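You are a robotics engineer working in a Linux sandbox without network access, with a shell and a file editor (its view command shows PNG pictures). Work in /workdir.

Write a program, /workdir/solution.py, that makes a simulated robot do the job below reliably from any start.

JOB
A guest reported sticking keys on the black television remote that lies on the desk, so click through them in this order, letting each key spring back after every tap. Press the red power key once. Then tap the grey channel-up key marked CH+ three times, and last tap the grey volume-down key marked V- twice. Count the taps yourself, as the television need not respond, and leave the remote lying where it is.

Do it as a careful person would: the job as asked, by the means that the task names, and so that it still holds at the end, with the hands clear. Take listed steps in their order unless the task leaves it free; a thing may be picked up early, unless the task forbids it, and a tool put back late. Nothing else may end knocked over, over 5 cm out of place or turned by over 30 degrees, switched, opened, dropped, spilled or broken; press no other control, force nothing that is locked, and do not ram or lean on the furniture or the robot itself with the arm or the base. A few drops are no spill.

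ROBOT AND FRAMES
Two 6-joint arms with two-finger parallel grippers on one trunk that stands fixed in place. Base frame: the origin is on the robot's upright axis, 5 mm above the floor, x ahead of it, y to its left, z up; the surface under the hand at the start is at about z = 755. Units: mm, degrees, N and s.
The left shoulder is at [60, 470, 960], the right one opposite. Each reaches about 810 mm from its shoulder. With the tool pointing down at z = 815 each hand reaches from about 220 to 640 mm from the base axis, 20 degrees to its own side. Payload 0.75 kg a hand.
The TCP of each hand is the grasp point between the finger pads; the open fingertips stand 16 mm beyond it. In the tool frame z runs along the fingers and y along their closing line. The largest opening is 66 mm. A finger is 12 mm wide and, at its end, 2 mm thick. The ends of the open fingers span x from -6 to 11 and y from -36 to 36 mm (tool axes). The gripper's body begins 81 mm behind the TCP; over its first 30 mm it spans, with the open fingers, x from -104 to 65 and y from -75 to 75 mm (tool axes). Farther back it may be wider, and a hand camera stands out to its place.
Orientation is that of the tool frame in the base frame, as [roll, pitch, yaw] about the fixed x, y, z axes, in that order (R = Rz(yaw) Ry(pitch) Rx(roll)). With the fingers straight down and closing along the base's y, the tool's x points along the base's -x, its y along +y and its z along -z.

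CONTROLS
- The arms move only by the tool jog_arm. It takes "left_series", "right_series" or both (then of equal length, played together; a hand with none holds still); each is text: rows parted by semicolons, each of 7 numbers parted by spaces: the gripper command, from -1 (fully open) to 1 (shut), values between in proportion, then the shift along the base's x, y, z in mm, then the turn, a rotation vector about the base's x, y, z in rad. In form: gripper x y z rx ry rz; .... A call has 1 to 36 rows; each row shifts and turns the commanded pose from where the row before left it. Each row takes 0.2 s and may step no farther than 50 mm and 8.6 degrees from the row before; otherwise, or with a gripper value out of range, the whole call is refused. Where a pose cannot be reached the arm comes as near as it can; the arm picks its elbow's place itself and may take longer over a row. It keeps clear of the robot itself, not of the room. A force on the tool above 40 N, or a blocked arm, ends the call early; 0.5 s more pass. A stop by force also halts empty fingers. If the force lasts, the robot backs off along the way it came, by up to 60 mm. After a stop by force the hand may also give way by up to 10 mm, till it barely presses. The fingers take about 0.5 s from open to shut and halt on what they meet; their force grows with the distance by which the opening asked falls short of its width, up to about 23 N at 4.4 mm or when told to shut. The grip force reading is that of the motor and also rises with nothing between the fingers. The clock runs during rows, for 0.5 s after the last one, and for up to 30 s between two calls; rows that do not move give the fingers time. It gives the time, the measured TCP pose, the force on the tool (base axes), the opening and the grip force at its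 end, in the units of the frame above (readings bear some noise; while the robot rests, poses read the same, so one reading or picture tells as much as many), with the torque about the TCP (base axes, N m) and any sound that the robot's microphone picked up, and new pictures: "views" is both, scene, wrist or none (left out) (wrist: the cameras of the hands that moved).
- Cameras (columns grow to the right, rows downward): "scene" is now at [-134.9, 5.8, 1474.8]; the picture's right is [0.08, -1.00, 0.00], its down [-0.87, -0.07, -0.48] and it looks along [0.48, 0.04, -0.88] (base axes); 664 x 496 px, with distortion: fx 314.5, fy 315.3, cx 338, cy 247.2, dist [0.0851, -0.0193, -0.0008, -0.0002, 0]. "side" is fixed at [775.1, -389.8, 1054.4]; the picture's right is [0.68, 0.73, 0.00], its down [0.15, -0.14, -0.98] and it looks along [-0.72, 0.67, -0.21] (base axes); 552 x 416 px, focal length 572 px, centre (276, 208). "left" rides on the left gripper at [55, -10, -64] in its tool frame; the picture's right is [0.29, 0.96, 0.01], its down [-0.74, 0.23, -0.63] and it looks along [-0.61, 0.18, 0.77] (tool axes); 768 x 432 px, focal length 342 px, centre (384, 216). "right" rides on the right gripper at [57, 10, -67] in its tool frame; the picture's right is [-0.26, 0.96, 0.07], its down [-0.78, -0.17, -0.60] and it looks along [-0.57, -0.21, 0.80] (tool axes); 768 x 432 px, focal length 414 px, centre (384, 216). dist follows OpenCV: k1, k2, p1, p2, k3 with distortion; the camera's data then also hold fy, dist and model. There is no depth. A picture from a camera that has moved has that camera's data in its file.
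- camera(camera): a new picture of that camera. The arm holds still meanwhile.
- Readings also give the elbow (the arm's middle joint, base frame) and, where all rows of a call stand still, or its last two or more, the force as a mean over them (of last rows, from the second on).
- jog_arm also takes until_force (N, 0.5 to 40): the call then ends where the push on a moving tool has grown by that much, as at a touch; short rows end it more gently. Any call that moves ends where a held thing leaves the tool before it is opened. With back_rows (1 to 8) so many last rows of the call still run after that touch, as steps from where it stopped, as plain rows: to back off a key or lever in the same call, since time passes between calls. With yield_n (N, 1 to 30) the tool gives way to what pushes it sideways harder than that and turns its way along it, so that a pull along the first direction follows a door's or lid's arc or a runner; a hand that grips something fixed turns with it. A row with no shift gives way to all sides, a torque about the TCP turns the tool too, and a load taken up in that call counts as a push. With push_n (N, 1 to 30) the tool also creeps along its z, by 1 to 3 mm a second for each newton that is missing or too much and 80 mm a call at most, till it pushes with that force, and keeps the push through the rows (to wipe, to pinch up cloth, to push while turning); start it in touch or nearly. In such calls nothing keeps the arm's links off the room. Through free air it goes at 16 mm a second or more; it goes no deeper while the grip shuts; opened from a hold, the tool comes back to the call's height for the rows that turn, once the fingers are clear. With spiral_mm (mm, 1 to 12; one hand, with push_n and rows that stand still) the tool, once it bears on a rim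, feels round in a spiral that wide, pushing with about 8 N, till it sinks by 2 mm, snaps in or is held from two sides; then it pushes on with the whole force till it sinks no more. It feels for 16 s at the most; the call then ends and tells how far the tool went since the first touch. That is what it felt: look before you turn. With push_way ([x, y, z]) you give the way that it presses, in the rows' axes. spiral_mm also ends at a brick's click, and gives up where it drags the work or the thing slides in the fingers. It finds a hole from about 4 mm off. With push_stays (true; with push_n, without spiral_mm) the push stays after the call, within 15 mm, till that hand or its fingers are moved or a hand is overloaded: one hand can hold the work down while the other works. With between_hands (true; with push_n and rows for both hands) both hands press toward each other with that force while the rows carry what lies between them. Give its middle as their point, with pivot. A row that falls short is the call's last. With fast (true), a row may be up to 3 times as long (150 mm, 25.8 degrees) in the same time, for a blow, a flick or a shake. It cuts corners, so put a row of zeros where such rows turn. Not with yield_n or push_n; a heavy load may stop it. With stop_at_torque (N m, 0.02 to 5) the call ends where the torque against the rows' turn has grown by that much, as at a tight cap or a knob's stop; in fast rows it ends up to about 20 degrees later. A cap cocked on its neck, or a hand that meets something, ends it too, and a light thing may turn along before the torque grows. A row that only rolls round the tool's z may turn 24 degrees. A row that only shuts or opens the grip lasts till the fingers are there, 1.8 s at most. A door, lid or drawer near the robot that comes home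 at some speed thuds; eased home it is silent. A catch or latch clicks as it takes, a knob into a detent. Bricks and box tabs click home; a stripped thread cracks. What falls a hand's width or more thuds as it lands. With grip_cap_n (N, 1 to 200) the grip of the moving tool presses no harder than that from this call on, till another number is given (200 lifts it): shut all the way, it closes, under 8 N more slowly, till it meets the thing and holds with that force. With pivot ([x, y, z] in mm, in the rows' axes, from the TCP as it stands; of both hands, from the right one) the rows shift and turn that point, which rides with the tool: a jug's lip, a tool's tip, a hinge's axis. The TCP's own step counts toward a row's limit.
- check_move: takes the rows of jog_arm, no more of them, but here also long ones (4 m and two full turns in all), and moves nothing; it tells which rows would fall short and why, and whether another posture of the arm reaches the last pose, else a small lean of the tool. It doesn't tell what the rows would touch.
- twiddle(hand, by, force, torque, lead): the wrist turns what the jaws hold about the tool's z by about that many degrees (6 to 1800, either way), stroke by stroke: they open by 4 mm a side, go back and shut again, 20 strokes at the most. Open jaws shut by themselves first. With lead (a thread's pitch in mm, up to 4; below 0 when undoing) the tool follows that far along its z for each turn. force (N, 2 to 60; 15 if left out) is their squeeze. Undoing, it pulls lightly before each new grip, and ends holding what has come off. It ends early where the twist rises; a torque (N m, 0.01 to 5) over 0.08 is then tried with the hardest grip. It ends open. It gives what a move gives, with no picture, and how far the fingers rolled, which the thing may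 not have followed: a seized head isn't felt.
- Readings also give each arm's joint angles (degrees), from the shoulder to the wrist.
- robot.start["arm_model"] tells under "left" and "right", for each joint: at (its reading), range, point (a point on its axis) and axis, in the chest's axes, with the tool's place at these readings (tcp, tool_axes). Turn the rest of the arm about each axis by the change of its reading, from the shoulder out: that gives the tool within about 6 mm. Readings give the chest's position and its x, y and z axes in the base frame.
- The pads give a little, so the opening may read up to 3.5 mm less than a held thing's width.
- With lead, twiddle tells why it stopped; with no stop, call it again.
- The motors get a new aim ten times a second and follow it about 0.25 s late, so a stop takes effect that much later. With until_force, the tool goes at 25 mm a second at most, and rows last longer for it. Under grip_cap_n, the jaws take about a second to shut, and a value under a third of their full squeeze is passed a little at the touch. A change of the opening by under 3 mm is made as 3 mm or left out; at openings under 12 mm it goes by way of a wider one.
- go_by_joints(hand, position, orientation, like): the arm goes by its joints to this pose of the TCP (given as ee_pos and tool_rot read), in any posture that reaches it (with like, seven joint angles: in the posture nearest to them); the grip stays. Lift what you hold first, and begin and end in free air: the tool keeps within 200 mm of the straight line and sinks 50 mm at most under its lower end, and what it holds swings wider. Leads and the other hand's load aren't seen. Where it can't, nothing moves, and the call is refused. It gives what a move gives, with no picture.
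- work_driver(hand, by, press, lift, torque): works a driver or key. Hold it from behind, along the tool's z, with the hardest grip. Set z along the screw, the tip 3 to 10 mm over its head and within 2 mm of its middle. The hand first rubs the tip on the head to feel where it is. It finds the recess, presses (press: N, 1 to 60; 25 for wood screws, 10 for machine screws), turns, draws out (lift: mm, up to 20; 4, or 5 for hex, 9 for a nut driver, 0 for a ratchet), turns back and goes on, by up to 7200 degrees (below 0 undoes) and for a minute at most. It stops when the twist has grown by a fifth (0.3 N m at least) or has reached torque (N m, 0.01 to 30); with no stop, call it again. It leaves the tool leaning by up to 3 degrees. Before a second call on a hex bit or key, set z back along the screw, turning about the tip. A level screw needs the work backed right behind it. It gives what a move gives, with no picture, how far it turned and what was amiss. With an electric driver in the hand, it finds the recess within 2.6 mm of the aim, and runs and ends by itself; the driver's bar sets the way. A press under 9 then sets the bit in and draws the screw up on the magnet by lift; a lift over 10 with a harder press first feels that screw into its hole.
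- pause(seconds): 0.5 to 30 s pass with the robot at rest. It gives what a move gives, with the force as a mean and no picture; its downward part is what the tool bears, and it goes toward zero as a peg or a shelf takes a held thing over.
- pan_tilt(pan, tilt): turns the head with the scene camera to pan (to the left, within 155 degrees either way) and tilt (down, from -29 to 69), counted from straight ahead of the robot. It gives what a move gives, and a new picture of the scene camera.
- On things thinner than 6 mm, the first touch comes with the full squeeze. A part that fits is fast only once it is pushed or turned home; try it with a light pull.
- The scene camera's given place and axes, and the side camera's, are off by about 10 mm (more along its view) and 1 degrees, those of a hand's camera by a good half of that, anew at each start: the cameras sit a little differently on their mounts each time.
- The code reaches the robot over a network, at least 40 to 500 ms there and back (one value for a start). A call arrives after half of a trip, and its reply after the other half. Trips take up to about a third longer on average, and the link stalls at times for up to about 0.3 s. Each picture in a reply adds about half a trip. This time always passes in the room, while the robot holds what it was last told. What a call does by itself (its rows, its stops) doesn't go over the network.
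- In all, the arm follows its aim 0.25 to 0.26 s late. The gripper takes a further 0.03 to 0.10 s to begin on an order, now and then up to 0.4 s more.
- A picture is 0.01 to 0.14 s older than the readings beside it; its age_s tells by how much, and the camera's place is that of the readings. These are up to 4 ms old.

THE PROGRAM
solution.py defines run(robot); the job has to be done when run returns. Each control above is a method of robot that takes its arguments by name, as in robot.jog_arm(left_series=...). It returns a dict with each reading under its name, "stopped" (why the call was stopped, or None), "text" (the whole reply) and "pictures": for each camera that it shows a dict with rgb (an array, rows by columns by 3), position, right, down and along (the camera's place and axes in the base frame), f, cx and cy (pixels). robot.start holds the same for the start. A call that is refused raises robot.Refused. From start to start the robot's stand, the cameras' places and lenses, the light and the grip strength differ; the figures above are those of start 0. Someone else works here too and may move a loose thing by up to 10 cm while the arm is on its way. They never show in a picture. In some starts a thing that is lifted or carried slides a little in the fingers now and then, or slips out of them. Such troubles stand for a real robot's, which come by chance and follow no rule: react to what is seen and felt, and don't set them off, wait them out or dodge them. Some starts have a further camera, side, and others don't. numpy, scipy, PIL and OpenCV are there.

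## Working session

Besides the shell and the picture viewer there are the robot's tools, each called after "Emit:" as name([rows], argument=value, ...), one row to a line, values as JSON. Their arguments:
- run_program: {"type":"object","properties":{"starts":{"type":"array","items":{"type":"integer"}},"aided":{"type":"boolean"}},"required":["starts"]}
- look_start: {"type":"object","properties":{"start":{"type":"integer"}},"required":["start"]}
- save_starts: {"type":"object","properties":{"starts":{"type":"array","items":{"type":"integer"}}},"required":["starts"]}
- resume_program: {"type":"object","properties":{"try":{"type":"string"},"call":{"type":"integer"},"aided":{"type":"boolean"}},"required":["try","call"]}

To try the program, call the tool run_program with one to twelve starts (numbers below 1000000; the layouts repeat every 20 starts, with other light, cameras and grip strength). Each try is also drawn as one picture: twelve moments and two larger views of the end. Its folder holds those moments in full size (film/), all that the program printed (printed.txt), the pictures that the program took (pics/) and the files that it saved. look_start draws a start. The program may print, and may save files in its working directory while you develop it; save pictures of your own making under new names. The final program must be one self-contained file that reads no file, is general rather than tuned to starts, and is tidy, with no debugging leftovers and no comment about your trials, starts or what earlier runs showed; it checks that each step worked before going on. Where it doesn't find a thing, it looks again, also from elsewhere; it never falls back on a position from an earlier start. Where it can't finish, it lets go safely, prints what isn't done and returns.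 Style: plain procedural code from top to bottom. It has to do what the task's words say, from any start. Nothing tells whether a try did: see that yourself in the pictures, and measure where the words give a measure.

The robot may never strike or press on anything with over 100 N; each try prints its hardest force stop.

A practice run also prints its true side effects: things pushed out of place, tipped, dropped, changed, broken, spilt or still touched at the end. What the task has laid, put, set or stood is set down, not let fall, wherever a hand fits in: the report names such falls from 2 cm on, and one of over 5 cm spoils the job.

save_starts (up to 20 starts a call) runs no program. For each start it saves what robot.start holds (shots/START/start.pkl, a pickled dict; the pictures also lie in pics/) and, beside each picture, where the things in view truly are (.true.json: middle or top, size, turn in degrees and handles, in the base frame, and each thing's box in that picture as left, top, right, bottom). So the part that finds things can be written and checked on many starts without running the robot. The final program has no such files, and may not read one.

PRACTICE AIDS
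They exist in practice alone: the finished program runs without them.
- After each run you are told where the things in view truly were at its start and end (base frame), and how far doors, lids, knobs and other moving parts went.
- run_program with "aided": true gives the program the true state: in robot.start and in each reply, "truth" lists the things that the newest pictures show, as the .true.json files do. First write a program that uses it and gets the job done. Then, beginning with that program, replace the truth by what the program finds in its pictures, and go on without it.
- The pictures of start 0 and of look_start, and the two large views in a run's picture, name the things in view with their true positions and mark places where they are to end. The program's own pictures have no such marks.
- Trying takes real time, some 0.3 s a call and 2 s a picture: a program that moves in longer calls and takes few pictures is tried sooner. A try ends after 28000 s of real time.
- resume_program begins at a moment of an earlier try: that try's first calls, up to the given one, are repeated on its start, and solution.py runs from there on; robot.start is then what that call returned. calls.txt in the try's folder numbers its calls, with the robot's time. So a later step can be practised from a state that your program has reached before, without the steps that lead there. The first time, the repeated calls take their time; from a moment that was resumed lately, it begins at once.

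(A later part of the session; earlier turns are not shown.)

Emit:
run_program(starts=[11010,12111,13212,14313,15414,16515,17616,18717,19818,20919])

```text
start 11010: the program ran to its end; ended at 80 s after 46 calls; force stops 0; side effects: none; picture: runs/013_start11010/film.png
truly, at the start (base frame, mm): television remote power key middle [415.0, 62.0, 794.0], slid to -0.0 (shut 0.0, open 2.0); television remote channel up key middle [414.0, 27.0, 794.0], slid to -0.0 (shut 0.0, open 2.0); television remote volume down key middle [382.0, 21.0, 794.0], slid to -0.0 (shut 0.0, open 2.0); remote battery cover middle [339.0, -53.0, 788.0], turned to -0.0 degrees (shut 0.0, open 115.0); television remote channel down key middle [400.0, 8.0, 794.0], slid to -0.0 (shut 0.0, open 2.0); television remote volume up key middle [397.0, 40.0, 794.0], slid to -0.0 (shut 0.0, open 2.0); television remote middle [377.0, -3.0, 780.0], turned -38.0 degrees; paper coffee cup middle [561.0, 142.0, 814.0], turned -84.0 degrees; teaspoon middle [569.0, 289.0, 776.0], turned -74.0 degrees; teal battery middle [466.0, -277.0, 779.0], turned -86.0 degrees; teal battery middle [490.0, -277.0, 779.0], turned -86.0 degrees; teal battery middle [516.0, -276.0, 779.0], turned -91.0 degrees; amenity tray middle [592.0, -88.0, 779.0], turned -126.0 degrees; sugar sachet middle [567.0, 412.0, 771.0], turned -97.0 degrees; fresh battery dish middle [498.0, -306.0, 780.0], turned -88.0 degrees; teal nine-volt battery middle [499.0, -336.0, 781.0], turned -178.0 degrees
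truly, at the end (base frame, mm): television remote power key middle [417.0, 59.0, 794.0], slid to -0.0 (shut 0.0, open 2.0); television remote channel up key middle [416.0, 24.0, 794.0], slid to -0.0 (shut 0.0, open 2.0); television remote volume down key middle [384.0, 19.0, 794.0], slid to -0.0 (shut 0.0, open 2.0); teal battery middle [466.0, -277.0, 779.0], turned -86.0 degrees; teal battery middle [490.0, -277.0, 779.0], turned -86.0 degrees; teal nine-volt battery middle [499.0, -336.0, 781.0], turned -178.0 degrees; fresh battery dish middle [498.0, -306.0, 780.0], turned -88.0 degrees; teal battery middle [516.0, -276.0, 779.0], turned -91.0 degrees; battery tester test key middle [517.0, -461.0, 791.0], slid to -0.0 (shut 0.0, open 2.0); remote battery cover middle [340.0, -55.0, 788.0], turned to -0.0 degrees (shut 0.0, open 115.0); battery tester middle [499.0, -469.0, 781.0], turned -67.0 degrees; paper coffee cup middle [561.0, 142.0, 814.0], turned -84.0 degrees; television remote volume up key middle [399.0, 38.0, 794.0], slid to -0.0 (shut 0.0, open 2.0); teaspoon middle [569.0, 289.0, 776.0], turned -74.0 degrees; sugar sachet middle [567.0, 412.0, 771.0], turned -97.0 degrees; television remote channel down key middle [401.0, 5.0, 794.0], slid to -0.0 (shut 0.0, open 2.0)
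truly, parts that move: television remote power key slides from 0 (shut) to 2 (open) mm: -0 at the start, -0 to 2.5 on the way, -0 at the end; television remote channel up key slides from 0 (shut) to 2 (open) mm: -0 at the start, -0 to 2.5 on the way, -0 at the end; television remote volume down key slides from 0 (shut) to 2 (open) mm: -0 at the start, -0 to 2.5 on the way, -0 at the end; remote battery cover turns from 0 (shut) to 115 (open) degrees: -0 at the start, -0 to -0 on the way, -0 at the end; television remote channel down key slides from 0 (shut) to 2 (open) mm: -0 at the start, -0 to -0 on the way, -0 at the end; television remote volume up key slides from 0 (shut) to 2 (open) mm: -0 at the start, -0 to -0 on the way, -0 at the end; battery tester test key slides from 0 (shut) to 2 (open) mm: -0 at the start, -0 to -0 on the way, -0 at the end
Tapped I/O
Tapped CH+
Tapped CH+
Tapped CH+
Tapped V-
Tapped V-
All taps made.
Clicks heard: 6

start 12111: the program ran to its end; ended at 73 s after 46 calls; force stops 0; side effects: none; picture: runs/013_start12111/film.png
truly, at the start (base frame, mm): television remote power key middle [469.0, 52.0, 776.0], slid to -0.0 (shut 0.0, open 2.0); television remote channel up key middle [436.0, 39.0, 776.0], slid to -0.0 (shut 0.0, open 2.0); television remote volume down key middle [419.0, 67.0, 776.0], slid to -0.0 (shut 0.0, open 2.0); remote battery cover middle [334.0, 79.0, 769.0], turned to -0.0 degrees (shut 0.0, open 115.0); television remote volume up key middle [442.0, 60.0, 776.0], slid to -0.0 (shut 0.0, open 2.0); television remote channel down key middle [413.0, 46.0, 776.0], slid to -0.0 (shut 0.0, open 2.0); paper coffee cup middle [561.0, 220.0, 795.0], turned -53.0 degrees; television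 remote middle [395.0, 62.0, 762.0], turned -105.0 degrees; teaspoon middle [520.0, 370.0, 757.0], turned -66.0 degrees; teal battery middle [531.0, -173.0, 761.0], turned -105.0 degrees; teal battery middle [553.0, -181.0, 761.0], turned -105.0 degrees; teal nine-volt battery middle [541.0, -241.0, 763.0], turned 162.0 degrees; fresh battery dish middle [551.0, -212.0, 762.0], turned -108.0 degrees; teal battery middle [577.0, -189.0, 761.0], turned -110.0 degrees; water glass middle [674.0, 232.0, 795.0], turned 128.0 degrees; hotel mug middle [645.0, 336.0, 794.0], turned -132.0 degrees
truly, at the end (base frame, mm): television remote power key middle [473.0, 47.0, 776.0], slid to -0.0 (shut 0.0, open 2.0); television remote channel up key middle [441.0, 34.0, 776.0], slid to -0.0 (shut 0.0, open 2.0); television remote volume down key middle [424.0, 61.0, 776.0], slid to -0.0 (shut 0.0, open 2.0); remote battery cover middle [339.0, 74.0, 769.0], turned to -0.0 degrees (shut 0.0, open 115.0); paper coffee cup middle [561.0, 220.0, 795.0], turned -53.0 degrees; teal nine-volt battery middle [541.0, -241.0, 763.0], turned 162.0 degrees; teaspoon middle [520.0, 370.0, 757.0], turned -66.0 degrees; teal battery middle [531.0, -173.0, 761.0], turned -105.0 degrees; fresh battery dish middle [551.0, -212.0, 762.0], turned -108.0 degrees; teal battery middle [553.0, -181.0, 761.0], turned -105.0 degrees; television remote volume up key middle [447.0, 55.0, 776.0], slid to -0.0 (shut 0.0, open 2.0); television remote channel down key middle [418.0, 40.0, 776.0], slid to -0.0 (shut 0.0, open 2.0); television remote middle [399.0, 57.0, 762.0], turned -106.0 degrees; teal battery middle [577.0, -189.0, 761.0], turned -110.0 degrees; sugar sachet middle [502.0, 493.0, 753.0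], turned -118.0 degrees; battery tester test key middle [619.0, -367.0, 773.0], slid to -0.0 (shut 0.0, open 2.0)
truly, parts that move: television remote power key slides from 0 (shut) to 2 (open) mm: -0 at the start, -0 to 2.5 on the way, -0 at the end; television remote channel up key slides from 0 (shut) to 2 (open) mm: -0 at the start, -0 to 2.5 on the way, -0 at the end; television remote volume down key slides from 0 (shut) to 2 (open) mm: -0 at the start, -0 to 2.5 on the way, -0 at the end; remote battery cover turns from 0 (shut) to 115 (open) degrees: -0 at the start, -0 to -0 on the way, -0 at the end; television remote volume up key slides from 0 (shut) to 2 (open) mm: -0 at the start, -0 to -0 on the way, -0 at the end; television remote channel down key slides from 0 (shut) to 2 (open) mm: -0 at the start, -0 to -0 on the way, -0 at the end; battery tester test key slides from 0 (shut) to 2 (open) mm: -0 at the start, -0 to -0 on the way, -0 at the end
Tapped I/O
Tapped CH+
Tapped CH+
Tapped CH+
Tapped V-
Tapped V-
All taps made.
Clicks heard: 6

start 13212: the program ran to its end; ended at 75 s after 46 calls; force stops 0; side effects: none; picture: runs/013_start13212/film.png
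truly, at the start (base frame, mm): television remote power key middle [391.0, -24.0, 781.0], slid to -0.0 (shut 0.0, open 2.0); television remote channel up key middle [359.0, -38.0, 781.0], slid to -0.0 (shut 0.0, open 2.0); television remote volume down key middle [340.0, -11.0, 781.0], slid to -0.0 (shut 0.0, open 2.0); teal battery middle [462.0, -229.0, 767.0], turned -80.0 degrees; teal battery middle [486.0, -226.0, 767.0], turned -79.0 degrees; teal battery middle [512.0, -222.0, 767.0], turned -84.0 degrees; television remote channel down key middle [335.0, -33.0, 781.0], slid to -0.0 (shut 0.0, open 2.0); fresh battery dish middle [498.0, -256.0, 768.0], turned -82.0 degrees; paper coffee cup middle [454.0, 179.0, 801.0], turned -42.0 degrees; teal nine-volt battery middle [502.0, -288.0, 768.0], turned -172.0 degrees; television remote volume up key middle [364.0, -17.0, 781.0], slid to -0.0 (shut 0.0, open 2.0); television remote middle [316.0, -17.0, 767.0], turned -104.0 degrees; remote battery cover middle [255.0, -2.0, 775.0], turned to -0.0 degrees (shut 0.0, open 115.0); teaspoon middle [431.0, 307.0, 763.0], turned -111.0 degrees; amenity tray middle [514.0, -12.0, 766.0], turned -100.0 degrees; battery tester test key middle [545.0, -425.0, 778.0], slid to -0.0 (shut 0.0, open 2.0)
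truly, at the end (base frame, mm): television remote power key middle [392.0, -22.0, 781.0], slid to -0.0 (shut 0.0, open 2.0); television remote channel up key middle [360.0, -36.0, 781.0], slid to -0.0 (shut 0.0, open 2.0); television remote volume down key middle [341.0, -9.0, 781.0], slid to -0.0 (shut 0.0, open 2.0); teaspoon middle [431.0, 307.0, 763.0], turned -111.0 degrees; paper coffee cup middle [454.0, 179.0, 801.0], turned -42.0 degrees; teal battery middle [462.0, -229.0, 767.0], turned -80.0 degrees; sugar sachet middle [404.0, 417.0, 758.0], turned -93.0 degrees; teal battery middle [486.0, -226.0, 767.0], turned -79.0 degrees; teal nine-volt battery middle [502.0, -288.0, 768.0], turned -172.0 degrees; fresh battery dish middle [498.0, -256.0, 768.0], turned -82.0 degrees; hotel mug middle [545.0, 300.0, 800.0], turned -112.0 degrees; teal battery middle [512.0, -222.0, 767.0], turned -84.0 degrees; tea sachet middle [492.0, 437.0, 759.0], turned -83.0 degrees; battery tester middle [525.0, -429.0, 768.0], turned -78.0 degrees; battery tester test key middle [545.0, -425.0, 778.0], slid to -0.0 (shut 0.0, open 2.0); television remote channel down key middle [336.0, -31.0, 781.0], slid to -0.0 (shut 0.0, open 2.0)
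truly, parts that move: television remote power key slides from 0 (shut) to 2 (open) mm: -0 at the start, -0 to 2.5 on the way, -0 at the end; television remote channel up key slides from 0 (shut) to 2 (open) mm: -0 at the start, -0 to 2.5 on the way, -0 at the end; television remote volume down key slides from 0 (shut) to 2 (open) mm: -0 at the start, -0 to 2.5 on the way, -0 at the end; television remote channel down key slides from 0 (shut) to 2 (open) mm: -0 at the start, -0 to -0 on the way, -0 at the end; television remote volume up key slides from 0 (shut) to 2 (open) mm: -0 at the start, -0 to -0 on the way, -0 at the end; remote battery cover turns from 0 (shut) to 115 (open) degrees: -0 at the start, -0 to -0 on the way, -0 at the end; battery tester test key slides from 0 (shut) to 2 (open) mm: -0 at the start, -0 to -0 on the way, -0 at the end
Tapped I/O
Tapped CH+
Tapped CH+
Tapped CH+
Tapped V-
Tapped V-
All taps made.
Clicks heard: 6

start 14313: the program ran to its end; ended at 66 s after 45 calls; force stops 0; side effects: none; picture: runs/013_start14313/film.png
truly, at the start (base frame, mm): television remote power key middle [430.0, 36.0, 777.0], slid to -0.0 (shut 0.0, open 2.0); television remote channel up key middle [430.0, 1.0, 777.0], slid to -0.0 (shut 0.0, open 2.0); television remote volume down key middle [398.0, -5.0, 777.0], slid to -0.0 (shut 0.0, open 2.0); remote battery cover middle [354.0, -79.0, 771.0], turned to -0.0 degrees (shut 0.0, open 115.0); television remote channel down key middle [415.0, -18.0, 777.0], slid to -0.0 (shut 0.0, open 2.0); television remote middle [393.0, -29.0, 763.0], turned -38.0 degrees; television remote volume up key middle [413.0, 14.0, 777.0], slid to -0.0 (shut 0.0, open 2.0); teal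 battery middle [508.0, -290.0, 763.0], turned -91.0 degrees; teal battery middle [532.0, -292.0, 763.0], turned -91.0 degrees; amenity tray middle [559.0, -70.0, 762.0], turned -98.0 degrees; paper coffee cup middle [543.0, 141.0, 797.0], turned -88.0 degrees; teal battery middle [559.0, -294.0, 763.0], turned -96.0 degrees; fresh battery dish middle [538.0, -324.0, 764.0], turned -93.0 degrees; teal nine-volt battery middle [536.0, -356.0, 764.0], turned 177.0 degrees; teaspoon middle [537.0, 270.0, 759.0], turned -64.0 degrees; crumpled paper ball middle [723.0, -178.0, 771.0], turned -150.0 degrees
truly, at the end (base frame, mm): television remote power key middle [434.0, 31.0, 777.0], slid to -0.0 (shut 0.0, open 2.0); television remote channel up key middle [432.0, -4.0, 777.0], slid to -0.0 (shut 0.0, open 2.0); television remote volume down key middle [400.0, -9.0, 777.0], slid to -0.0 (shut 0.0, open 2.0); teal battery middle [508.0, -290.0, 763.0], turned -91.0 degrees; remote battery cover middle [356.0, -82.0, 771.0], turned to -0.0 degrees (shut 0.0, open 115.0); teal battery middle [532.0, -292.0, 763.0], turned -91.0 degrees; teal nine-volt battery middle [536.0, -356.0, 764.0], turned 177.0 degrees; fresh battery dish middle [538.0, -324.0, 764.0], turned -93.0 degrees; teal battery middle [559.0, -294.0, 763.0], turned -96.0 degrees; teaspoon middle [537.0, 270.0, 759.0], turned -64.0 degrees; sugar sachet middle [513.0, 403.0, 754.0], turned -76.0 degrees; paper coffee cup middle [543.0, 141.0, 797.0], turned -88.0 degrees; television remote channel down key middle [418.0, -22.0, 777.0], slid to -0.0 (shut 0.0, open 2.0); television remote volume up key middle [415.0, 10.0, 777.0], slid to -0.0 (shut 0.0, open 2.0); television remote middle [395.0,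 -33.0, 763.0], turned -39.0 degrees; tea sachet middle [602.0, 405.0, 755.0], turned -83.0 degrees
truly, parts that move: television remote power key slides from 0 (shut) to 2 (open) mm: -0 at the start, -0 to 2.5 on the way, -0 at the end; television remote channel up key slides from 0 (shut) to 2 (open) mm: -0 at the start, -0 to 2.5 on the way, -0 at the end; television remote volume down key slides from 0 (shut) to 2 (open) mm: -0 at the start, -0 to 2.5 on the way, -0 at the end; remote battery cover turns from 0 (shut) to 115 (open) degrees: -0 at the start, -0 to -0 on the way, -0 at the end; television remote channel down key slides from 0 (shut) to 2 (open) mm: -0 at the start, -0 to -0 on the way, -0 at the end; television remote volume up key slides from 0 (shut) to 2 (open) mm: -0 at the start, -0 to -0 on the way, -0 at the end
Tapped I/O
Tapped CH+
Tapped CH+
Tapped CH+
Tapped V-
Tapped V-
All taps made.
Clicks heard: 6

start 15414: the program ran to its end; ended at 105 s after 61 calls; force stops 0; side effects: none; picture: runs/013_start15414/film.png
truly, at the start (base frame, mm): television remote power key middle [517.0, -21.0, 787.0], slid to -0.0 (shut 0.0, open 2.0); television remote channel up key middle [482.0, -21.0, 787.0], slid to -0.0 (shut 0.0, open 2.0); television remote volume down key middle [476.0, 11.0, 787.0], slid to -0.0 (shut 0.0, open 2.0); remote battery cover middle [401.0, 53.0, 780.0], turned to -0.0 degrees (shut 0.0, open 115.0); television remote channel down key middle [463.0, -6.0, 787.0], slid to -0.0 (shut 0.0, open 2.0); television remote volume up key middle [495.0, -3.0, 787.0], slid to -0.0 (shut 0.0, open 2.0); television remote middle [452.0, 16.0, 773.0], turned -127.0 degrees; teal battery middle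 [596.0, -197.0, 772.0], turned -106.0 degrees; teal battery middle [619.0, -206.0, 772.0], turned -106.0 degrees; teal nine-volt battery middle [606.0, -268.0, 774.0], turned 161.0 degrees; fresh battery dish middle [616.0, -238.0, 774.0], turned -109.0 degrees; paper coffee cup middle [606.0, 192.0, 807.0], turned -43.0 degrees; teal battery middle [643.0, -214.0, 772.0], turned -111.0 degrees
truly, at the end (base frame, mm): television remote power key middle [520.0, -18.0, 787.0], slid to -0.0 (shut 0.0, open 2.0); television remote channel up key middle [485.0, -19.0, 787.0], slid to -0.0 (shut 0.0, open 2.0); television remote volume down key middle [478.0, 13.0, 787.0], slid to -0.0 (shut 0.0, open 2.0); remote battery cover middle [403.0, 54.0, 780.0], turned to -0.0 degrees (shut 0.0, open 115.0); teaspoon middle [582.0, 329.0, 768.0], turned -71.0 degrees; paper coffee cup middle [606.0, 192.0, 807.0], turned -43.0 degrees; teal nine-volt battery middle [606.0, -268.0, 774.0], turned 161.0 degrees; teal battery middle [596.0, -197.0, 772.0], turned -106.0 degrees; sugar sachet middle [560.0, 463.0, 764.0], turned -83.0 degrees; fresh battery dish middle [616.0, -238.0, 774.0], turned -109.0 degrees; teal battery middle [619.0, -206.0, 772.0], turned -106.0 degrees; television remote channel down key middle [465.0, -5.0, 787.0], slid to -0.0 (shut 0.0, open 2.0); television remote middle [454.0, 17.0, 773.0], turned -126.0 degrees; television remote volume up key middle [498.0, -1.0, 787.0], slid to -0.0 (shut 0.0, open 2.0); teal battery middle [643.0, -214.0, 772.0], turned -111.0 degrees; battery tester middle [632.0, -411.0, 774.0], turned -67.0 degrees
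truly, parts that move: television remote power key slides from 0 (shut) to 2 (open) mm: -0 at the start, -0 to 2.5 on the way, -0 at the end; television remote channel up key slides from 0 (shut) to 2 (open) mm: -0 at the start, -0 to 2.5 on the way, -0 at the end; television remote volume down key slides from 0 (shut) to 2 (open) mm: -0 at the start, -0 to 2.5 on the way, -0 at the end; remote battery cover turns from 0 (shut) to 115 (open) degrees: -0 at the start, -0 to -0 on the way, -0 at the end; television remote channel down key slides from 0 (shut) to 2 (open) mm: -0 at the start, -0 to -0 on the way, -0 at the end; television remote volume up key slides from 0 (shut) to 2 (open) mm: -0 at the start, -0 to -0 on the way, -0 at the end
Tapped I/O
Tapped CH+
Tapped CH+
Tapped CH+
Tapped V-
Tapped V-
All taps made.
Clicks heard: 6

start 16515: the program ran to its end; ended at 65 s after 44 calls; force stops 0; side effects: none; picture: runs/013_start16515/film.png
truly, at the start (base frame, mm): television remote power key middle [459.0, -9.0, 792.0], slid to -0.0 (shut 0.0, open 2.0); television remote channel up key middle [425.0, -2.0, 792.0], slid to -0.0 (shut 0.0, open 2.0); television remote volume down key middle [426.0, 31.0, 792.0], slid to -0.0 (shut 0.0, open 2.0); teal battery middle [485.0, -249.0, 777.0], turned -63.0 degrees; teal battery middle [506.0, -240.0, 777.0], turned -63.0 degrees; teal battery middle [529.0, -230.0, 777.0], turned -68.0 degrees; remote battery cover middle [362.0, 89.0, 785.0], turned to -0.0 degrees (shut 0.0, open 115.0); fresh battery dish middle [525.0, -265.0, 779.0], turned -66.0 degrees; television remote channel down key middle [409.0, 17.0, 792.0], slid to -0.0 (shut 0.0, open 2.0); television remote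 volume up key middle [441.0, 13.0, 792.0], slid to -0.0 (shut 0.0, open 2.0); teal nine-volt battery middle [538.0, -293.0, 779.0], turned -156.0 degrees; television remote middle [403.0, 41.0, 778.0], turned -140.0 degrees; paper coffee cup middle [593.0, 170.0, 812.0], turned -78.0 degrees; amenity tray middle [607.0, -40.0, 778.0], turned -107.0 degrees; teaspoon middle [597.0, 316.0, 774.0], turned -88.0 degrees; battery tester test key middle [564.0, -424.0, 789.0], slid to -0.0 (shut 0.0, open 2.0)
truly, at the end (base frame, mm): television remote power key middle [459.0, -10.0, 792.0], slid to -0.0 (shut 0.0, open 2.0); television remote channel up key middle [425.0, -2.0, 792.0], slid to -0.0 (shut 0.0, open 2.0); television remote volume down key middle [426.0, 30.0, 792.0], slid to -0.0 (shut 0.0, open 2.0); teal battery middle [485.0, -249.0, 777.0], turned -63.0 degrees; teal battery middle [506.0, -240.0, 777.0], turned -63.0 degrees; remote battery cover middle [363.0, 88.0, 785.0], turned to -0.0 degrees (shut 0.0, open 115.0); fresh battery dish middle [525.0, -265.0, 779.0], turned -66.0 degrees; teal nine-volt battery middle [538.0, -293.0, 779.0], turned -156.0 degrees; teal battery middle [529.0, -230.0, 777.0], turned -68.0 degrees; battery tester middle [544.0, -428.0, 779.0], turned -77.0 degrees; battery tester test key middle [564.0, -424.0, 789.0], slid to -0.0 (shut 0.0, open 2.0); paper coffee cup middle [593.0, 170.0, 812.0], turned -78.0 degrees; television remote channel down key middle [410.0, 16.0, 792.0], slid to -0.0 (shut 0.0, open 2.0); teaspoon middle [597.0, 316.0, 774.0], turned -88.0 degrees; television remote middle [404.0, 40.0, 778.0], turned -140.0 degrees; television remote volume up key middle [442.0, 12.0, 792.0], slid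 to -0.0 (shut 0.0, open 2.0)
truly, parts that move: television remote power key slides from 0 (shut) to 2 (open) mm: -0 at the start, -0 to 2.5 on the way, -0 at the end; television remote channel up key slides from 0 (shut) to 2 (open) mm: -0 at the start, -0 to 2.5 on the way, -0 at the end; television remote volume down key slides from 0 (shut) to 2 (open) mm: -0 at the start, -0 to 2.5 on the way, -0 at the end; remote battery cover turns from 0 (shut) to 115 (open) degrees: -0 at the start, -0 to -0 on the way, -0 at the end; television remote channel down key slides from 0 (shut) to 2 (open) mm: -0 at the start, -0 to -0 on the way, -0 at the end; television remote volume up key slides from 0 (shut) to 2 (open) mm: -0 at the start, -0 to -0 on the way, -0 at the end; battery tester test key slides from 0 (shut) to 2 (open) mm: -0 at the start, -0 to -0 on the way, -0 at the end
Tapped I/O
Tapped CH+
Tapped CH+
Tapped CH+
Tapped V-
Tapped V-
All taps made.
Clicks heard: 6

start 17616: the program ran to its end; ended at 70 s after 43 calls; force stops 0; side effects: none; picture: runs/013_start17616/film.png
truly, at the start (base frame, mm): television remote power key middle [449.0, -5.0, 781.0], slid to -0.0 (shut 0.0, open 2.0); television remote channel up key middle [414.0, -1.0, 781.0], slid to -0.0 (shut 0.0, open 2.0); television remote volume down key middle [411.0, 31.0, 781.0], slid to -0.0 (shut 0.0, open 2.0); remote battery cover middle [341.0, 80.0, 775.0], turned to -0.0 degrees (shut 0.0, open 115.0); paper coffee cup middle [525.0, 215.0, 801.0], turned -144.0 degrees; television remote channel down key middle [396.0, 15.0, 781.0], slid to -0.0 (shut 0.0, open 2.0); television remote volume up key middle [429.0, 15.0, 781.0], slid to -0.0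 (shut 0.0, open 2.0); television remote middle [388.0, 38.0, 767.0], turned -132.0 degrees; teaspoon middle [518.0, 364.0, 763.0], turned -119.0 degrees; amenity tray middle [602.0, 12.0, 767.0], turned -100.0 degrees; water glass middle [679.0, 229.0, 801.0], turned 168.0 degrees; hotel mug middle [615.0, 349.0, 800.0], turned -123.0 degrees; teal battery middle [579.0, -193.0, 767.0], turned -100.0 degrees; teal battery middle [601.0, -198.0, 767.0], turned -100.0 degrees; sugar sachet middle [478.0, 484.0, 758.0], turned -134.0 degrees; teal nine-volt battery middle [595.0, -261.0, 768.0], turned 168.0 degrees
truly, at the end (base frame, mm): television remote power key middle [450.0, -6.0, 781.0], slid to -0.0 (shut 0.0, open 2.0); television remote channel up key middle [415.0, -3.0, 781.0], slid to -0.0 (shut 0.0, open 2.0); television remote volume down key middle [412.0, 29.0, 781.0], slid to -0.0 (shut 0.0, open 2.0); paper coffee cup middle [525.0, 215.0, 801.0], turned -144.0 degrees; teaspoon middle [518.0, 364.0, 763.0], turned -119.0 degrees; remote battery cover middle [342.0, 78.0, 775.0], turned to -0.0 degrees (shut 0.0, open 115.0); sugar sachet middle [478.0, 484.0, 758.0], turned -134.0 degrees; battery tester test key middle [580.0, -387.0, 778.0], slid to -0.0 (shut 0.0, open 2.0); battery tester middle [566.0, -402.0, 768.0], turned -44.0 degrees; teal nine-volt battery middle [595.0, -261.0, 768.0], turned 168.0 degrees; teal battery middle [579.0, -193.0, 767.0], turned -100.0 degrees; television remote channel down key middle [397.0, 13.0, 781.0], slid to -0.0 (shut 0.0, open 2.0); hotel mug middle [615.0, 349.0, 800.0], turned -123.0 degrees; television remote middle [389.0, 36.0, 767.0], turned -132.0 degrees; television remote volume up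 key middle [430.0, 13.0, 781.0], slid to -0.0 (shut 0.0, open 2.0); fresh battery dish middle [602.0, -231.0, 768.0], turned -102.0 degrees
truly, parts that move: television remote power key slides from 0 (shut) to 2 (open) mm: -0 at the start, -0 to 2.5 on the way, -0 at the end; television remote channel up key slides from 0 (shut) to 2 (open) mm: -0 at the start, -0 to 2.5 on the way, -0 at the end; television remote volume down key slides from 0 (shut) to 2 (open) mm: -0 at the start, -0 to 2.5 on the way, -0 at the end; remote battery cover turns from 0 (shut) to 115 (open) degrees: -0 at the start, -0 to -0 on the way, -0 at the end; television remote channel down key slides from 0 (shut) to 2 (open) mm: -0 at the start, -0 to -0 on the way, -0 at the end; television remote volume up key slides from 0 (shut) to 2 (open) mm: -0 at the start, -0 to -0 on the way, -0 at the end; battery tester test key slides from 0 (shut) to 2 (open) mm: -0 at the start, -0 to -0 on the way, -0 at the end
Tapped I/O
Tapped CH+
Tapped CH+
Tapped CH+
Tapped V-
Tapped V-
All taps made.
Clicks heard: 6

start 18717: the program ran to its end; ended at 85 s after 46 calls; force stops 0; side effects: none; picture: runs/013_start18717/film.png
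truly, at the start (base frame, mm): television remote power key middle [385.0, -42.0, 782.0], slid to -0.0 (shut 0.0, open 2.0); television remote channel up key middle [350.0, -41.0, 782.0], slid to -0.0 (shut 0.0, open 2.0); television remote volume down key middle [345.0, -9.0, 782.0], slid to -0.0 (shut 0.0, open 2.0); remote battery cover middle [272.0, 36.0, 775.0], turned to -0.0 degrees (shut 0.0, open 115.0); paper coffee cup middle [471.0, 172.0, 801.0], turned -134.0 degrees; television remote channel down key middle [331.0, -26.0, 782.0], slid to -0.0 (shut 0.0, open 2.0); television remote volume up key middle [364.0, -24.0, 782.0], slid to -0.0 (shut 0.0, open 2.0); television remote middle [321.0, -3.0, 768.0], turned -129.0 degrees; teaspoon middle [439.0, 319.0, 763.0], turned -121.0 degrees; teal battery middle [428.0, -261.0, 767.0], turned -55.0 degrees; teal battery middle [448.0, -249.0, 767.0], turned -55.0 degrees; teal battery middle [470.0, -235.0, 767.0], turned -60.0 degrees; water glass middle [595.0, 184.0, 801.0], turned -138.0 degrees; amenity tray middle [530.0, -34.0, 768.0], turned -109.0 degrees; fresh battery dish middle [472.0, -271.0, 768.0], turned -57.0 degrees; teal nine-volt battery middle [489.0, -298.0, 769.0], turned -147.0 degrees
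truly, at the end (base frame, mm): television remote power key middle [385.0, -42.0, 782.0], slid to -0.0 (shut 0.0, open 2.0); television remote channel up key middle [350.0, -40.0, 782.0], slid to -0.0 (shut 0.0, open 2.0); television remote volume down key middle [345.0, -8.0, 782.0], slid to -0.0 (shut 0.0, open 2.0); teal battery middle [428.0, -261.0, 767.0], turned -55.0 degrees; teaspoon middle [439.0, 319.0, 763.0], turned -121.0 degrees; teal battery middle [448.0, -249.0, 767.0], turned -55.0 degrees; paper coffee cup middle [471.0, 172.0, 801.0], turned -134.0 degrees; fresh battery dish middle [472.0, -271.0, 768.0], turned -57.0 degrees; teal battery middle [470.0, -235.0, 767.0], turned -60.0 degrees; teal nine-volt battery middle [489.0, -298.0, 769.0], turned -147.0 degrees; sugar sachet middle [418.0, 439.0, 759.0], turned -86.0 degrees; hotel mug middle [547.0, 317.0, 800.0], turned -153.0 degrees; battery tester middle [522.0, -411.0, 769.0], turned -77.0 degrees; battery tester test key middle [542.0, -406.0, 779.0], slid to -0.0 (shut 0.0, open 2.0); tea sachet middle [504.0, 441.0, 759.0], turned -90.0 degrees; remote battery cover middle [272.0, 37.0, 775.0], turned to -0.0 degrees (shut 0.0, open 115.0)
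truly, parts that move: television remote power key slides from 0 (shut) to 2 (open) mm: -0 at the start, -0 to 2.5 on the way, -0 at the end; television remote channel up key slides from 0 (shut) to 2 (open) mm: -0 at the start, -0 to 2.5 on the way, -0 at the end; television remote volume down key slides from 0 (shut) to 2 (open) mm: -0 at the start, -0 to 2.5 on the way, -0 at the end; remote battery cover turns from 0 (shut) to 115 (open) degrees: -0 at the start, -0 to -0 on the way, -0 at the end; television remote channel down key slides from 0 (shut) to 2 (open) mm: -0 at the start, -0 to -0 on the way, -0 at the end; television remote volume up key slides from 0 (shut) to 2 (open) mm: -0 at the start, -0 to -0 on the way, -0 at the end; battery tester test key slides from 0 (shut) to 2 (open) mm: -0 at the start, -0 to -0 on the way, -0 at the end
Tapped I/O
Tapped CH+
Tapped CH+
Tapped CH+
Tapped V-
Tapped V-
All taps made.
Clicks heard: 6

start 19818: the program ran to its end; ended at 66 s after 44 calls; force stops 0; side effects: none; picture: runs/013_start19818/film.png
truly, at the start (base frame, mm): television remote power key middle [458.0, -58.0, 780.0], slid to -0.0 (shut 0.0, open 2.0); television remote channel up key middle [423.0, -61.0, 780.0], slid to -0.0 (shut 0.0, open 2.0); television remote volume down key middle [414.0, -30.0, 780.0], slid to -0.0 (shut 0.0, open 2.0); teal battery middle [518.0, -273.0, 765.0], turned -92.0 degrees; teal battery middle [542.0, -275.0, 765.0], turned -91.0 degrees; fresh battery dish middle [547.0, -305.0, 766.0], turned -94.0 degrees; teal nine-volt battery middle [545.0, -335.0, 767.0], turned 176.0 degrees; teal battery middle [567.0, -277.0, 765.0], turned -96.0 degrees; television remote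 channel down key middle [402.0, -48.0, 780.0], slid to -0.0 (shut 0.0, open 2.0); television remote volume up key middle [434.0, -42.0, 780.0], slid to -0.0 (shut 0.0, open 2.0); battery tester test key middle [542.0, -466.0, 777.0], slid to -0.0 (shut 0.0, open 2.0); television remote middle [390.0, -27.0, 766.0], turned -122.0 degrees; battery tester middle [522.0, -469.0, 767.0], turned -80.0 degrees; remote battery cover middle [336.0, 6.0, 773.0], turned to -0.0 degrees (shut 0.0, open 115.0); amenity tray middle [594.0, -75.0, 765.0], turned -89.0 degrees; crumpled paper ball middle [716.0, -198.0, 772.0], turned -137.0 degrees
truly, at the end (base frame, mm): television remote power key middle [459.0, -57.0, 780.0], slid to -0.0 (shut 0.0, open 2.0); television remote channel up key middle [424.0, -60.0, 780.0], slid to -0.0 (shut 0.0, open 2.0); television remote volume down key middle [415.0, -29.0, 780.0], slid to -0.0 (shut 0.0, open 2.0); teal battery middle [518.0, -273.0, 765.0], turned -92.0 degrees; teal battery middle [542.0, -275.0, 765.0], turned -91.0 degrees; teaspoon middle [540.0, 258.0, 761.0], turned -110.0 degrees; teal nine-volt battery middle [545.0, -335.0, 767.0], turned 176.0 degrees; sugar sachet middle [514.0, 396.0, 757.0], turned -72.0 degrees; fresh battery dish middle [547.0, -305.0, 766.0], turned -94.0 degrees; teal battery middle [567.0, -277.0, 765.0], turned -96.0 degrees; television remote channel down key middle [403.0, -48.0, 780.0], slid to -0.0 (shut 0.0, open 2.0); paper coffee cup middle [545.0, 128.0, 800.0], turned -30.0 degrees; television remote volume up key middle [435.0, -41.0, 780.0], slid to -0.0 (shut 0.0, open 2.0); television remote middle [390.0, -27.0, 766.0], turned -121.0 degrees; battery tester middle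 [522.0, -469.0, 767.0], turned -80.0 degrees; remote battery cover middle [336.0, 6.0, 773.0], turned to -0.0 degrees (shut 0.0, open 115.0)
truly, parts that move: television remote power key slides from 0 (shut) to 2 (open) mm: -0 at the start, -0 to 2.5 on the way, -0 at the end; television remote channel up key slides from 0 (shut) to 2 (open) mm: -0 at the start, -0 to 2.5 on the way, -0 at the end; television remote volume down key slides from 0 (shut) to 2 (open) mm: -0 at the start, -0 to 2.5 on the way, -0 at the end; television remote channel down key slides from 0 (shut) to 2 (open) mm: -0 at the start, -0 to -0 on the way, -0 at the end; television remote volume up key slides from 0 (shut) to 2 (open) mm: -0 at the start, -0 to -0 on the way, -0 at the end; battery tester test key slides from 0 (shut) to 2 (open) mm: -0 at the start, -0 to -0 on the way, -0 at the end; remote battery cover turns from 0 (shut) to 115 (open) degrees: -0 at the start, -0 to -0 on the way, -0 at the end
Tapped I/O
Tapped CH+
Tapped CH+
Tapped CH+
Tapped V-
Tapped V-
All taps made.
Clicks heard: 6

start 20919: the program ran to its end; ended at 65 s after 41 calls; force stops 0; side effects: none; picture: runs/013_start20919/film.png
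truly, at the start (base frame, mm): television remote power key middle [516.0, 33.0, 785.0], slid to -0.0 (shut 0.0, open 2.0); television remote channel up key middle [488.0, 13.0, 785.0], slid to -0.0 (shut 0.0, open 2.0); television remote volume down key middle [465.0, 35.0, 785.0], slid to -0.0 (shut 0.0, open 2.0); remote battery cover middle [379.0, 25.0, 778.0], turned to -0.0 degrees (shut 0.0, open 115.0); television remote channel down key middle [464.0, 13.0, 785.0], slid to -0.0 (shut 0.0, open 2.0); television remote middle [442.0, 24.0, 771.0], turned -91.0 degrees; television remote volume up key middle [489.0, 35.0, 785.0], slid to -0.0 (shut 0.0, open 2.0); paper coffee cup middle [604.0, 211.0, 805.0], turned -71.0 degrees; teal battery middle [575.0, -222.0, 770.0], turned -71.0 degrees; teal battery middle [598.0, -216.0, 770.0], turned -71.0 degrees; teaspoon middle [586.0, 340.0, 767.0], turned -115.0 degrees; teal battery middle [622.0, -209.0, 770.0], turned -76.0 degrees; fresh battery dish middle [613.0, -243.0, 771.0], turned -74.0 degrees; teal nine-volt battery middle [622.0, -273.0, 772.0], turned -164.0 degrees; amenity tray middle [666.0, 21.0, 771.0], turned -63.0 degrees; hotel mug middle [683.0, 324.0, 804.0], turned -142.0 degrees
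truly, at the end (base frame, mm): television remote power key middle [517.0, 32.0, 785.0], slid to -0.0 (shut 0.0, open 2.0); television remote channel up key middle [488.0, 11.0, 785.0], slid to -0.0 (shut 0.0, open 2.0); television remote volume down key middle [465.0, 34.0, 785.0], slid to -0.0 (shut 0.0, open 2.0); teal battery middle [575.0, -222.0, 770.0], turned -71.0 degrees; teaspoon middle [586.0, 340.0, 767.0], turned -115.0 degrees; paper coffee cup middle [604.0, 211.0, 805.0], turned -71.0 degrees; remote battery cover middle [380.0, 24.0, 778.0], turned to -0.0 degrees (shut 0.0, open 115.0); teal battery middle [598.0, -216.0, 770.0], turned -71.0 degrees; television remote volume up key middle [489.0, 33.0, 785.0], slid to -0.0 (shut 0.0, open 2.0); fresh battery dish middle [613.0, -243.0, 771.0], turned -74.0 degrees; teal nine-volt battery middle [622.0, -273.0, 772.0], turned -164.0 degrees; television remote channel down key middle [464.0, 12.0, 785.0], slid to -0.0 (shut 0.0, open 2.0); sugar sachet middle [556.0, 467.0, 762.0], turned -82.0 degrees; television remote middle [443.0, 23.0, 771.0], turned -91.0 degrees; teal battery middle [622.0, -209.0, 770.0], turned -76.0 degrees; hotel mug middle [683.0, 324.0, 804.0], turned -142.0 degrees
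truly, parts that move: television remote power key slides from 0 (shut) to 2 (open) mm: -0 at the start, -0 to 2.5 on the way, -0 at the end; television remote channel up key slides from 0 (shut) to 2 (open) mm: -0 at the start, -0 to 2.5 on the way, -0 at the end; television remote volume down key slides from 0 (shut) to 2 (open) mm: -0 at the start, -0 to 2.5 on the way, -0 at the end; remote battery cover turns from 0 (shut) to 115 (open) degrees: -0 at the start, -0 to -0 on the way, -0 at the end; television remote channel down key slides from 0 (shut) to 2 (open) mm: -0 at the start, -0 to -0 on the way, -0 at the end; television remote volume up key slides from 0 (shut) to 2 (open) mm: -0 at the start, -0 to -0 on the way, -0 at the end
Tapped I/O
Tapped CH+
Tapped CH+
Tapped CH+
Tapped V-
Tapped V-
All taps made.
Clicks heard: 6
```

```bash
cd /workdir && cut -c1-220 runs/013_start15414/calls.txt; ls runs/013_start15414 runs/013_start15414/pics | head -150 | tr '\n' ' '
```

```text
1 2.7 s jog_arm
2 4.8 s jog_arm
3 6.2 s pan_tilt
4 8.0 s check_move
5 10.9 s jog_arm
6 11.2 s check_move
7 12.8 s jog_arm
8 13.1 s check_move
9 14.5 s jog_arm
10 15.2 s check_move
11 18.0 s jog_arm
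12 19.7 s check_move
13 21.0 s jog_arm
14 23.2 s jog_arm
15 24.8 s jog_arm
16 26.7 s jog_arm
17 28.1 s jog_arm
18 30.2 s jog_arm
19 31.9 s jog_arm
20 33.4 s jog_arm
21 35.3 s jog_arm
22 36.6 s jog_arm
23 38.7 s jog_arm
24 40.0 s jog_arm
25 41.7 s jog_arm
26 43.0 s jog_arm
27 45.1 s jog_arm
28 46.8 s jog_arm
29 48.7 s jog_arm
30 50.2 s jog_arm
31 52.3 s jog_arm
32 53.8 s jog_arm
33 55.3 s jog_arm
34 56.7 s jog_arm
35 58.2 s jog_arm
36 60.9 s jog_arm
37 63.2 s jog_arm
38 67.1 s jog_arm
39 68.4 s pan_tilt
40 70.2 s check_move
41 72.9 s jog_arm
42 73.2 s check_move
43 74.7 s jog_arm
44 75.0 s check_move
45 76.4 s jog_arm
46 77.0 s check_move
47 80.2 s jog_arm
48 82.0 s check_move
49 83.3 s jog_arm
50 85.4 s jog_arm
51 87.0 s jog_arm
52 88.5 s jog_arm
53 90.5 s jog_arm
54 91.8 s jog_arm
55 94.0 s jog_arm
56 95.3 s jog_arm
57 97.0 s jog_arm
58 98.3 s jog_arm
59 100.5 s jog_arm
60 104.4 s jog_arm
61 105.3 s jog_arm
runs/013_start15414: calls.txt film film.png pics printed.txt solution.py  runs/013_start15414/pics: 000_left.json 000_left.png 000_right.json 000_right.png 000_scene.json 000_scene.png 000_side.json 000_side.png 003_scene.json 003_scene.png 005_right.json 005_right.png 008_right.json 008_right.png 010_right.json 010_right.png 012_right.json 012_right.png 015_right.json 015_right.png 016_right.json 016_right.png 018_right.json 018_right.png 020_right.json 020_right.png 021_right.json 021_right.png 023_right.json 023_right.png 024_right.json 024_right.png 027_right.json 027_right.png 028_right.json 028_right.png 029_right.json 029_right.png 032_right.json 032_right.png 033_right.json 033_right.png 034_right.json 034_right.png 037_right.json 037_right.png 038_right.json 038_right.png 040_right.json 040_right.png 041_right.json 041_right.png 042_right.json 042_right.png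 043_right.json 043_right.png 049_scene.json 049_scene.png 051_left.json 051_left.png 053_left.json 053_left.png 056_left.json 056_left.png 058_left.json 058_left.png 061_left.json 061_left.png 062_left.json 062_left.png 064_left.json 064_left.png 065_left.json 065_left.png 068_left.json 068_left.png 069_left.json 069_left.png 070_left.json 070_left.png 073_left.json 073_left.png 
```

View /workdir/runs/013_start15414/film.png

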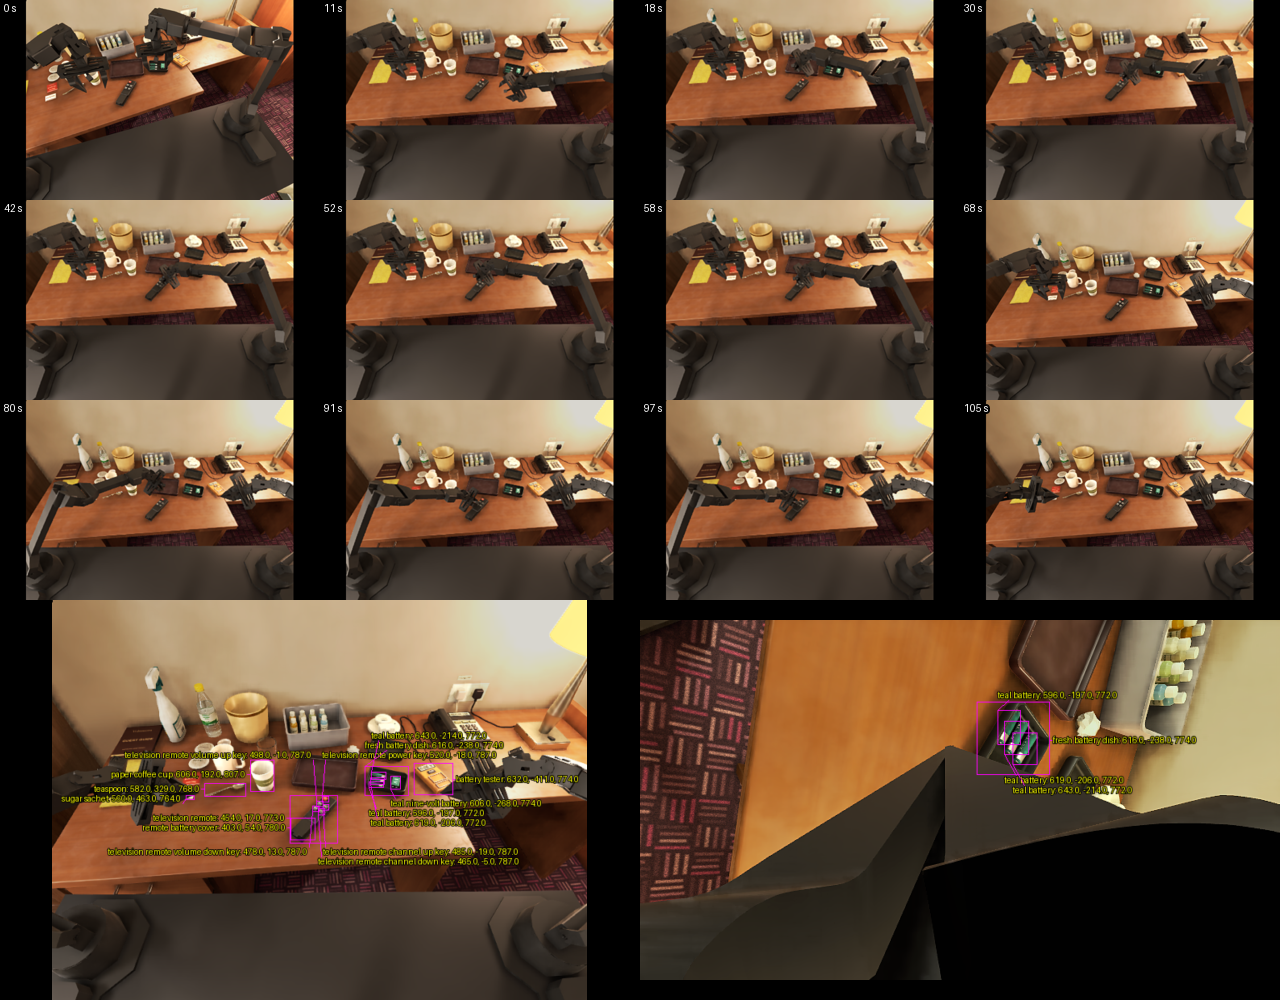

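```bash
cd /workdir && python3 -c "
from PIL import Image
d='runs/013_start15414/pics/'
n=['037','038','040','041','042','043']
ims=[Image.open(d+x+'_right.png') for x in n]
W,H=ims[0].size
o=Image.new('RGB',(2*W,3*H))
for i,im in enumerate(ims): o.paste(im,((i%2)*W,(i//2)*H))
o.save('/workdir/look_15414.png')
"; cat runs/013_start15414/pics/043_right.json; for n in 040 041 042 043; do python3 -c "
import json;j=json.load(open('/workdir/runs/013_start15414/pics/${n}_right.json'));print(j.get('position'))"; done; cat margins.py | head -70
```

```text
{"position": [431.7, 24.9, 876.2], "right": [0.797, 0.4426, 0.411], "down": [0.2696, -0.8695, 0.4139], "along": [0.5405, -0.2191, -0.8123], "f": 371.8, "cx": 384.0, "cy": 216.0, "age_s": 0.038}[430.4, 24.6, 882.4]
[432.1, 28.1, 884.0]
[433.7, 27.5, 883.7]
[431.7, 24.9, 876.2]
import glob,re,sys,pickle,numpy as np
for d in sorted(glob.glob(sys.argv[1])):
    t=open(d+'/debug.txt').read()
    rem=re.findall(r'remote .* ([\d.]+)\n',t); fin=re.findall(r'fingers (\w+) ([\d.]+) (\[.*?\])',t)
    hv=re.findall(r'hover \S+ (\d+) \[.*?\] ([-\d.]+) lag ([-\d.]+)',t)
    sees=re.findall(r'see (\d) .*(\{.*\})',t); sc=[v for _,s in sees for v in eval(s).values()]
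    log=pickle.load(open(d+'/log.pkl','rb'))
    F=max(np.linalg.norm(r[h+'_ft_force']) for n,k,r in log for h in ('left','right'))
    print(d[-7:],'rem',rem,fin,'steps',max(int(h[0]) for h in hv),'minh',min(float(h[1]) for h in hv),'minlift',min(float(h[1]) for h in hv if h[0]=='0'),
      'extra sees',len(sees)-len(hv)-1,'low',sum(v<0.88 for v in sc),'lag',re.findall(r'pressed lag (\S+)',t),'F',round(F),'short',t.count('True'))
```

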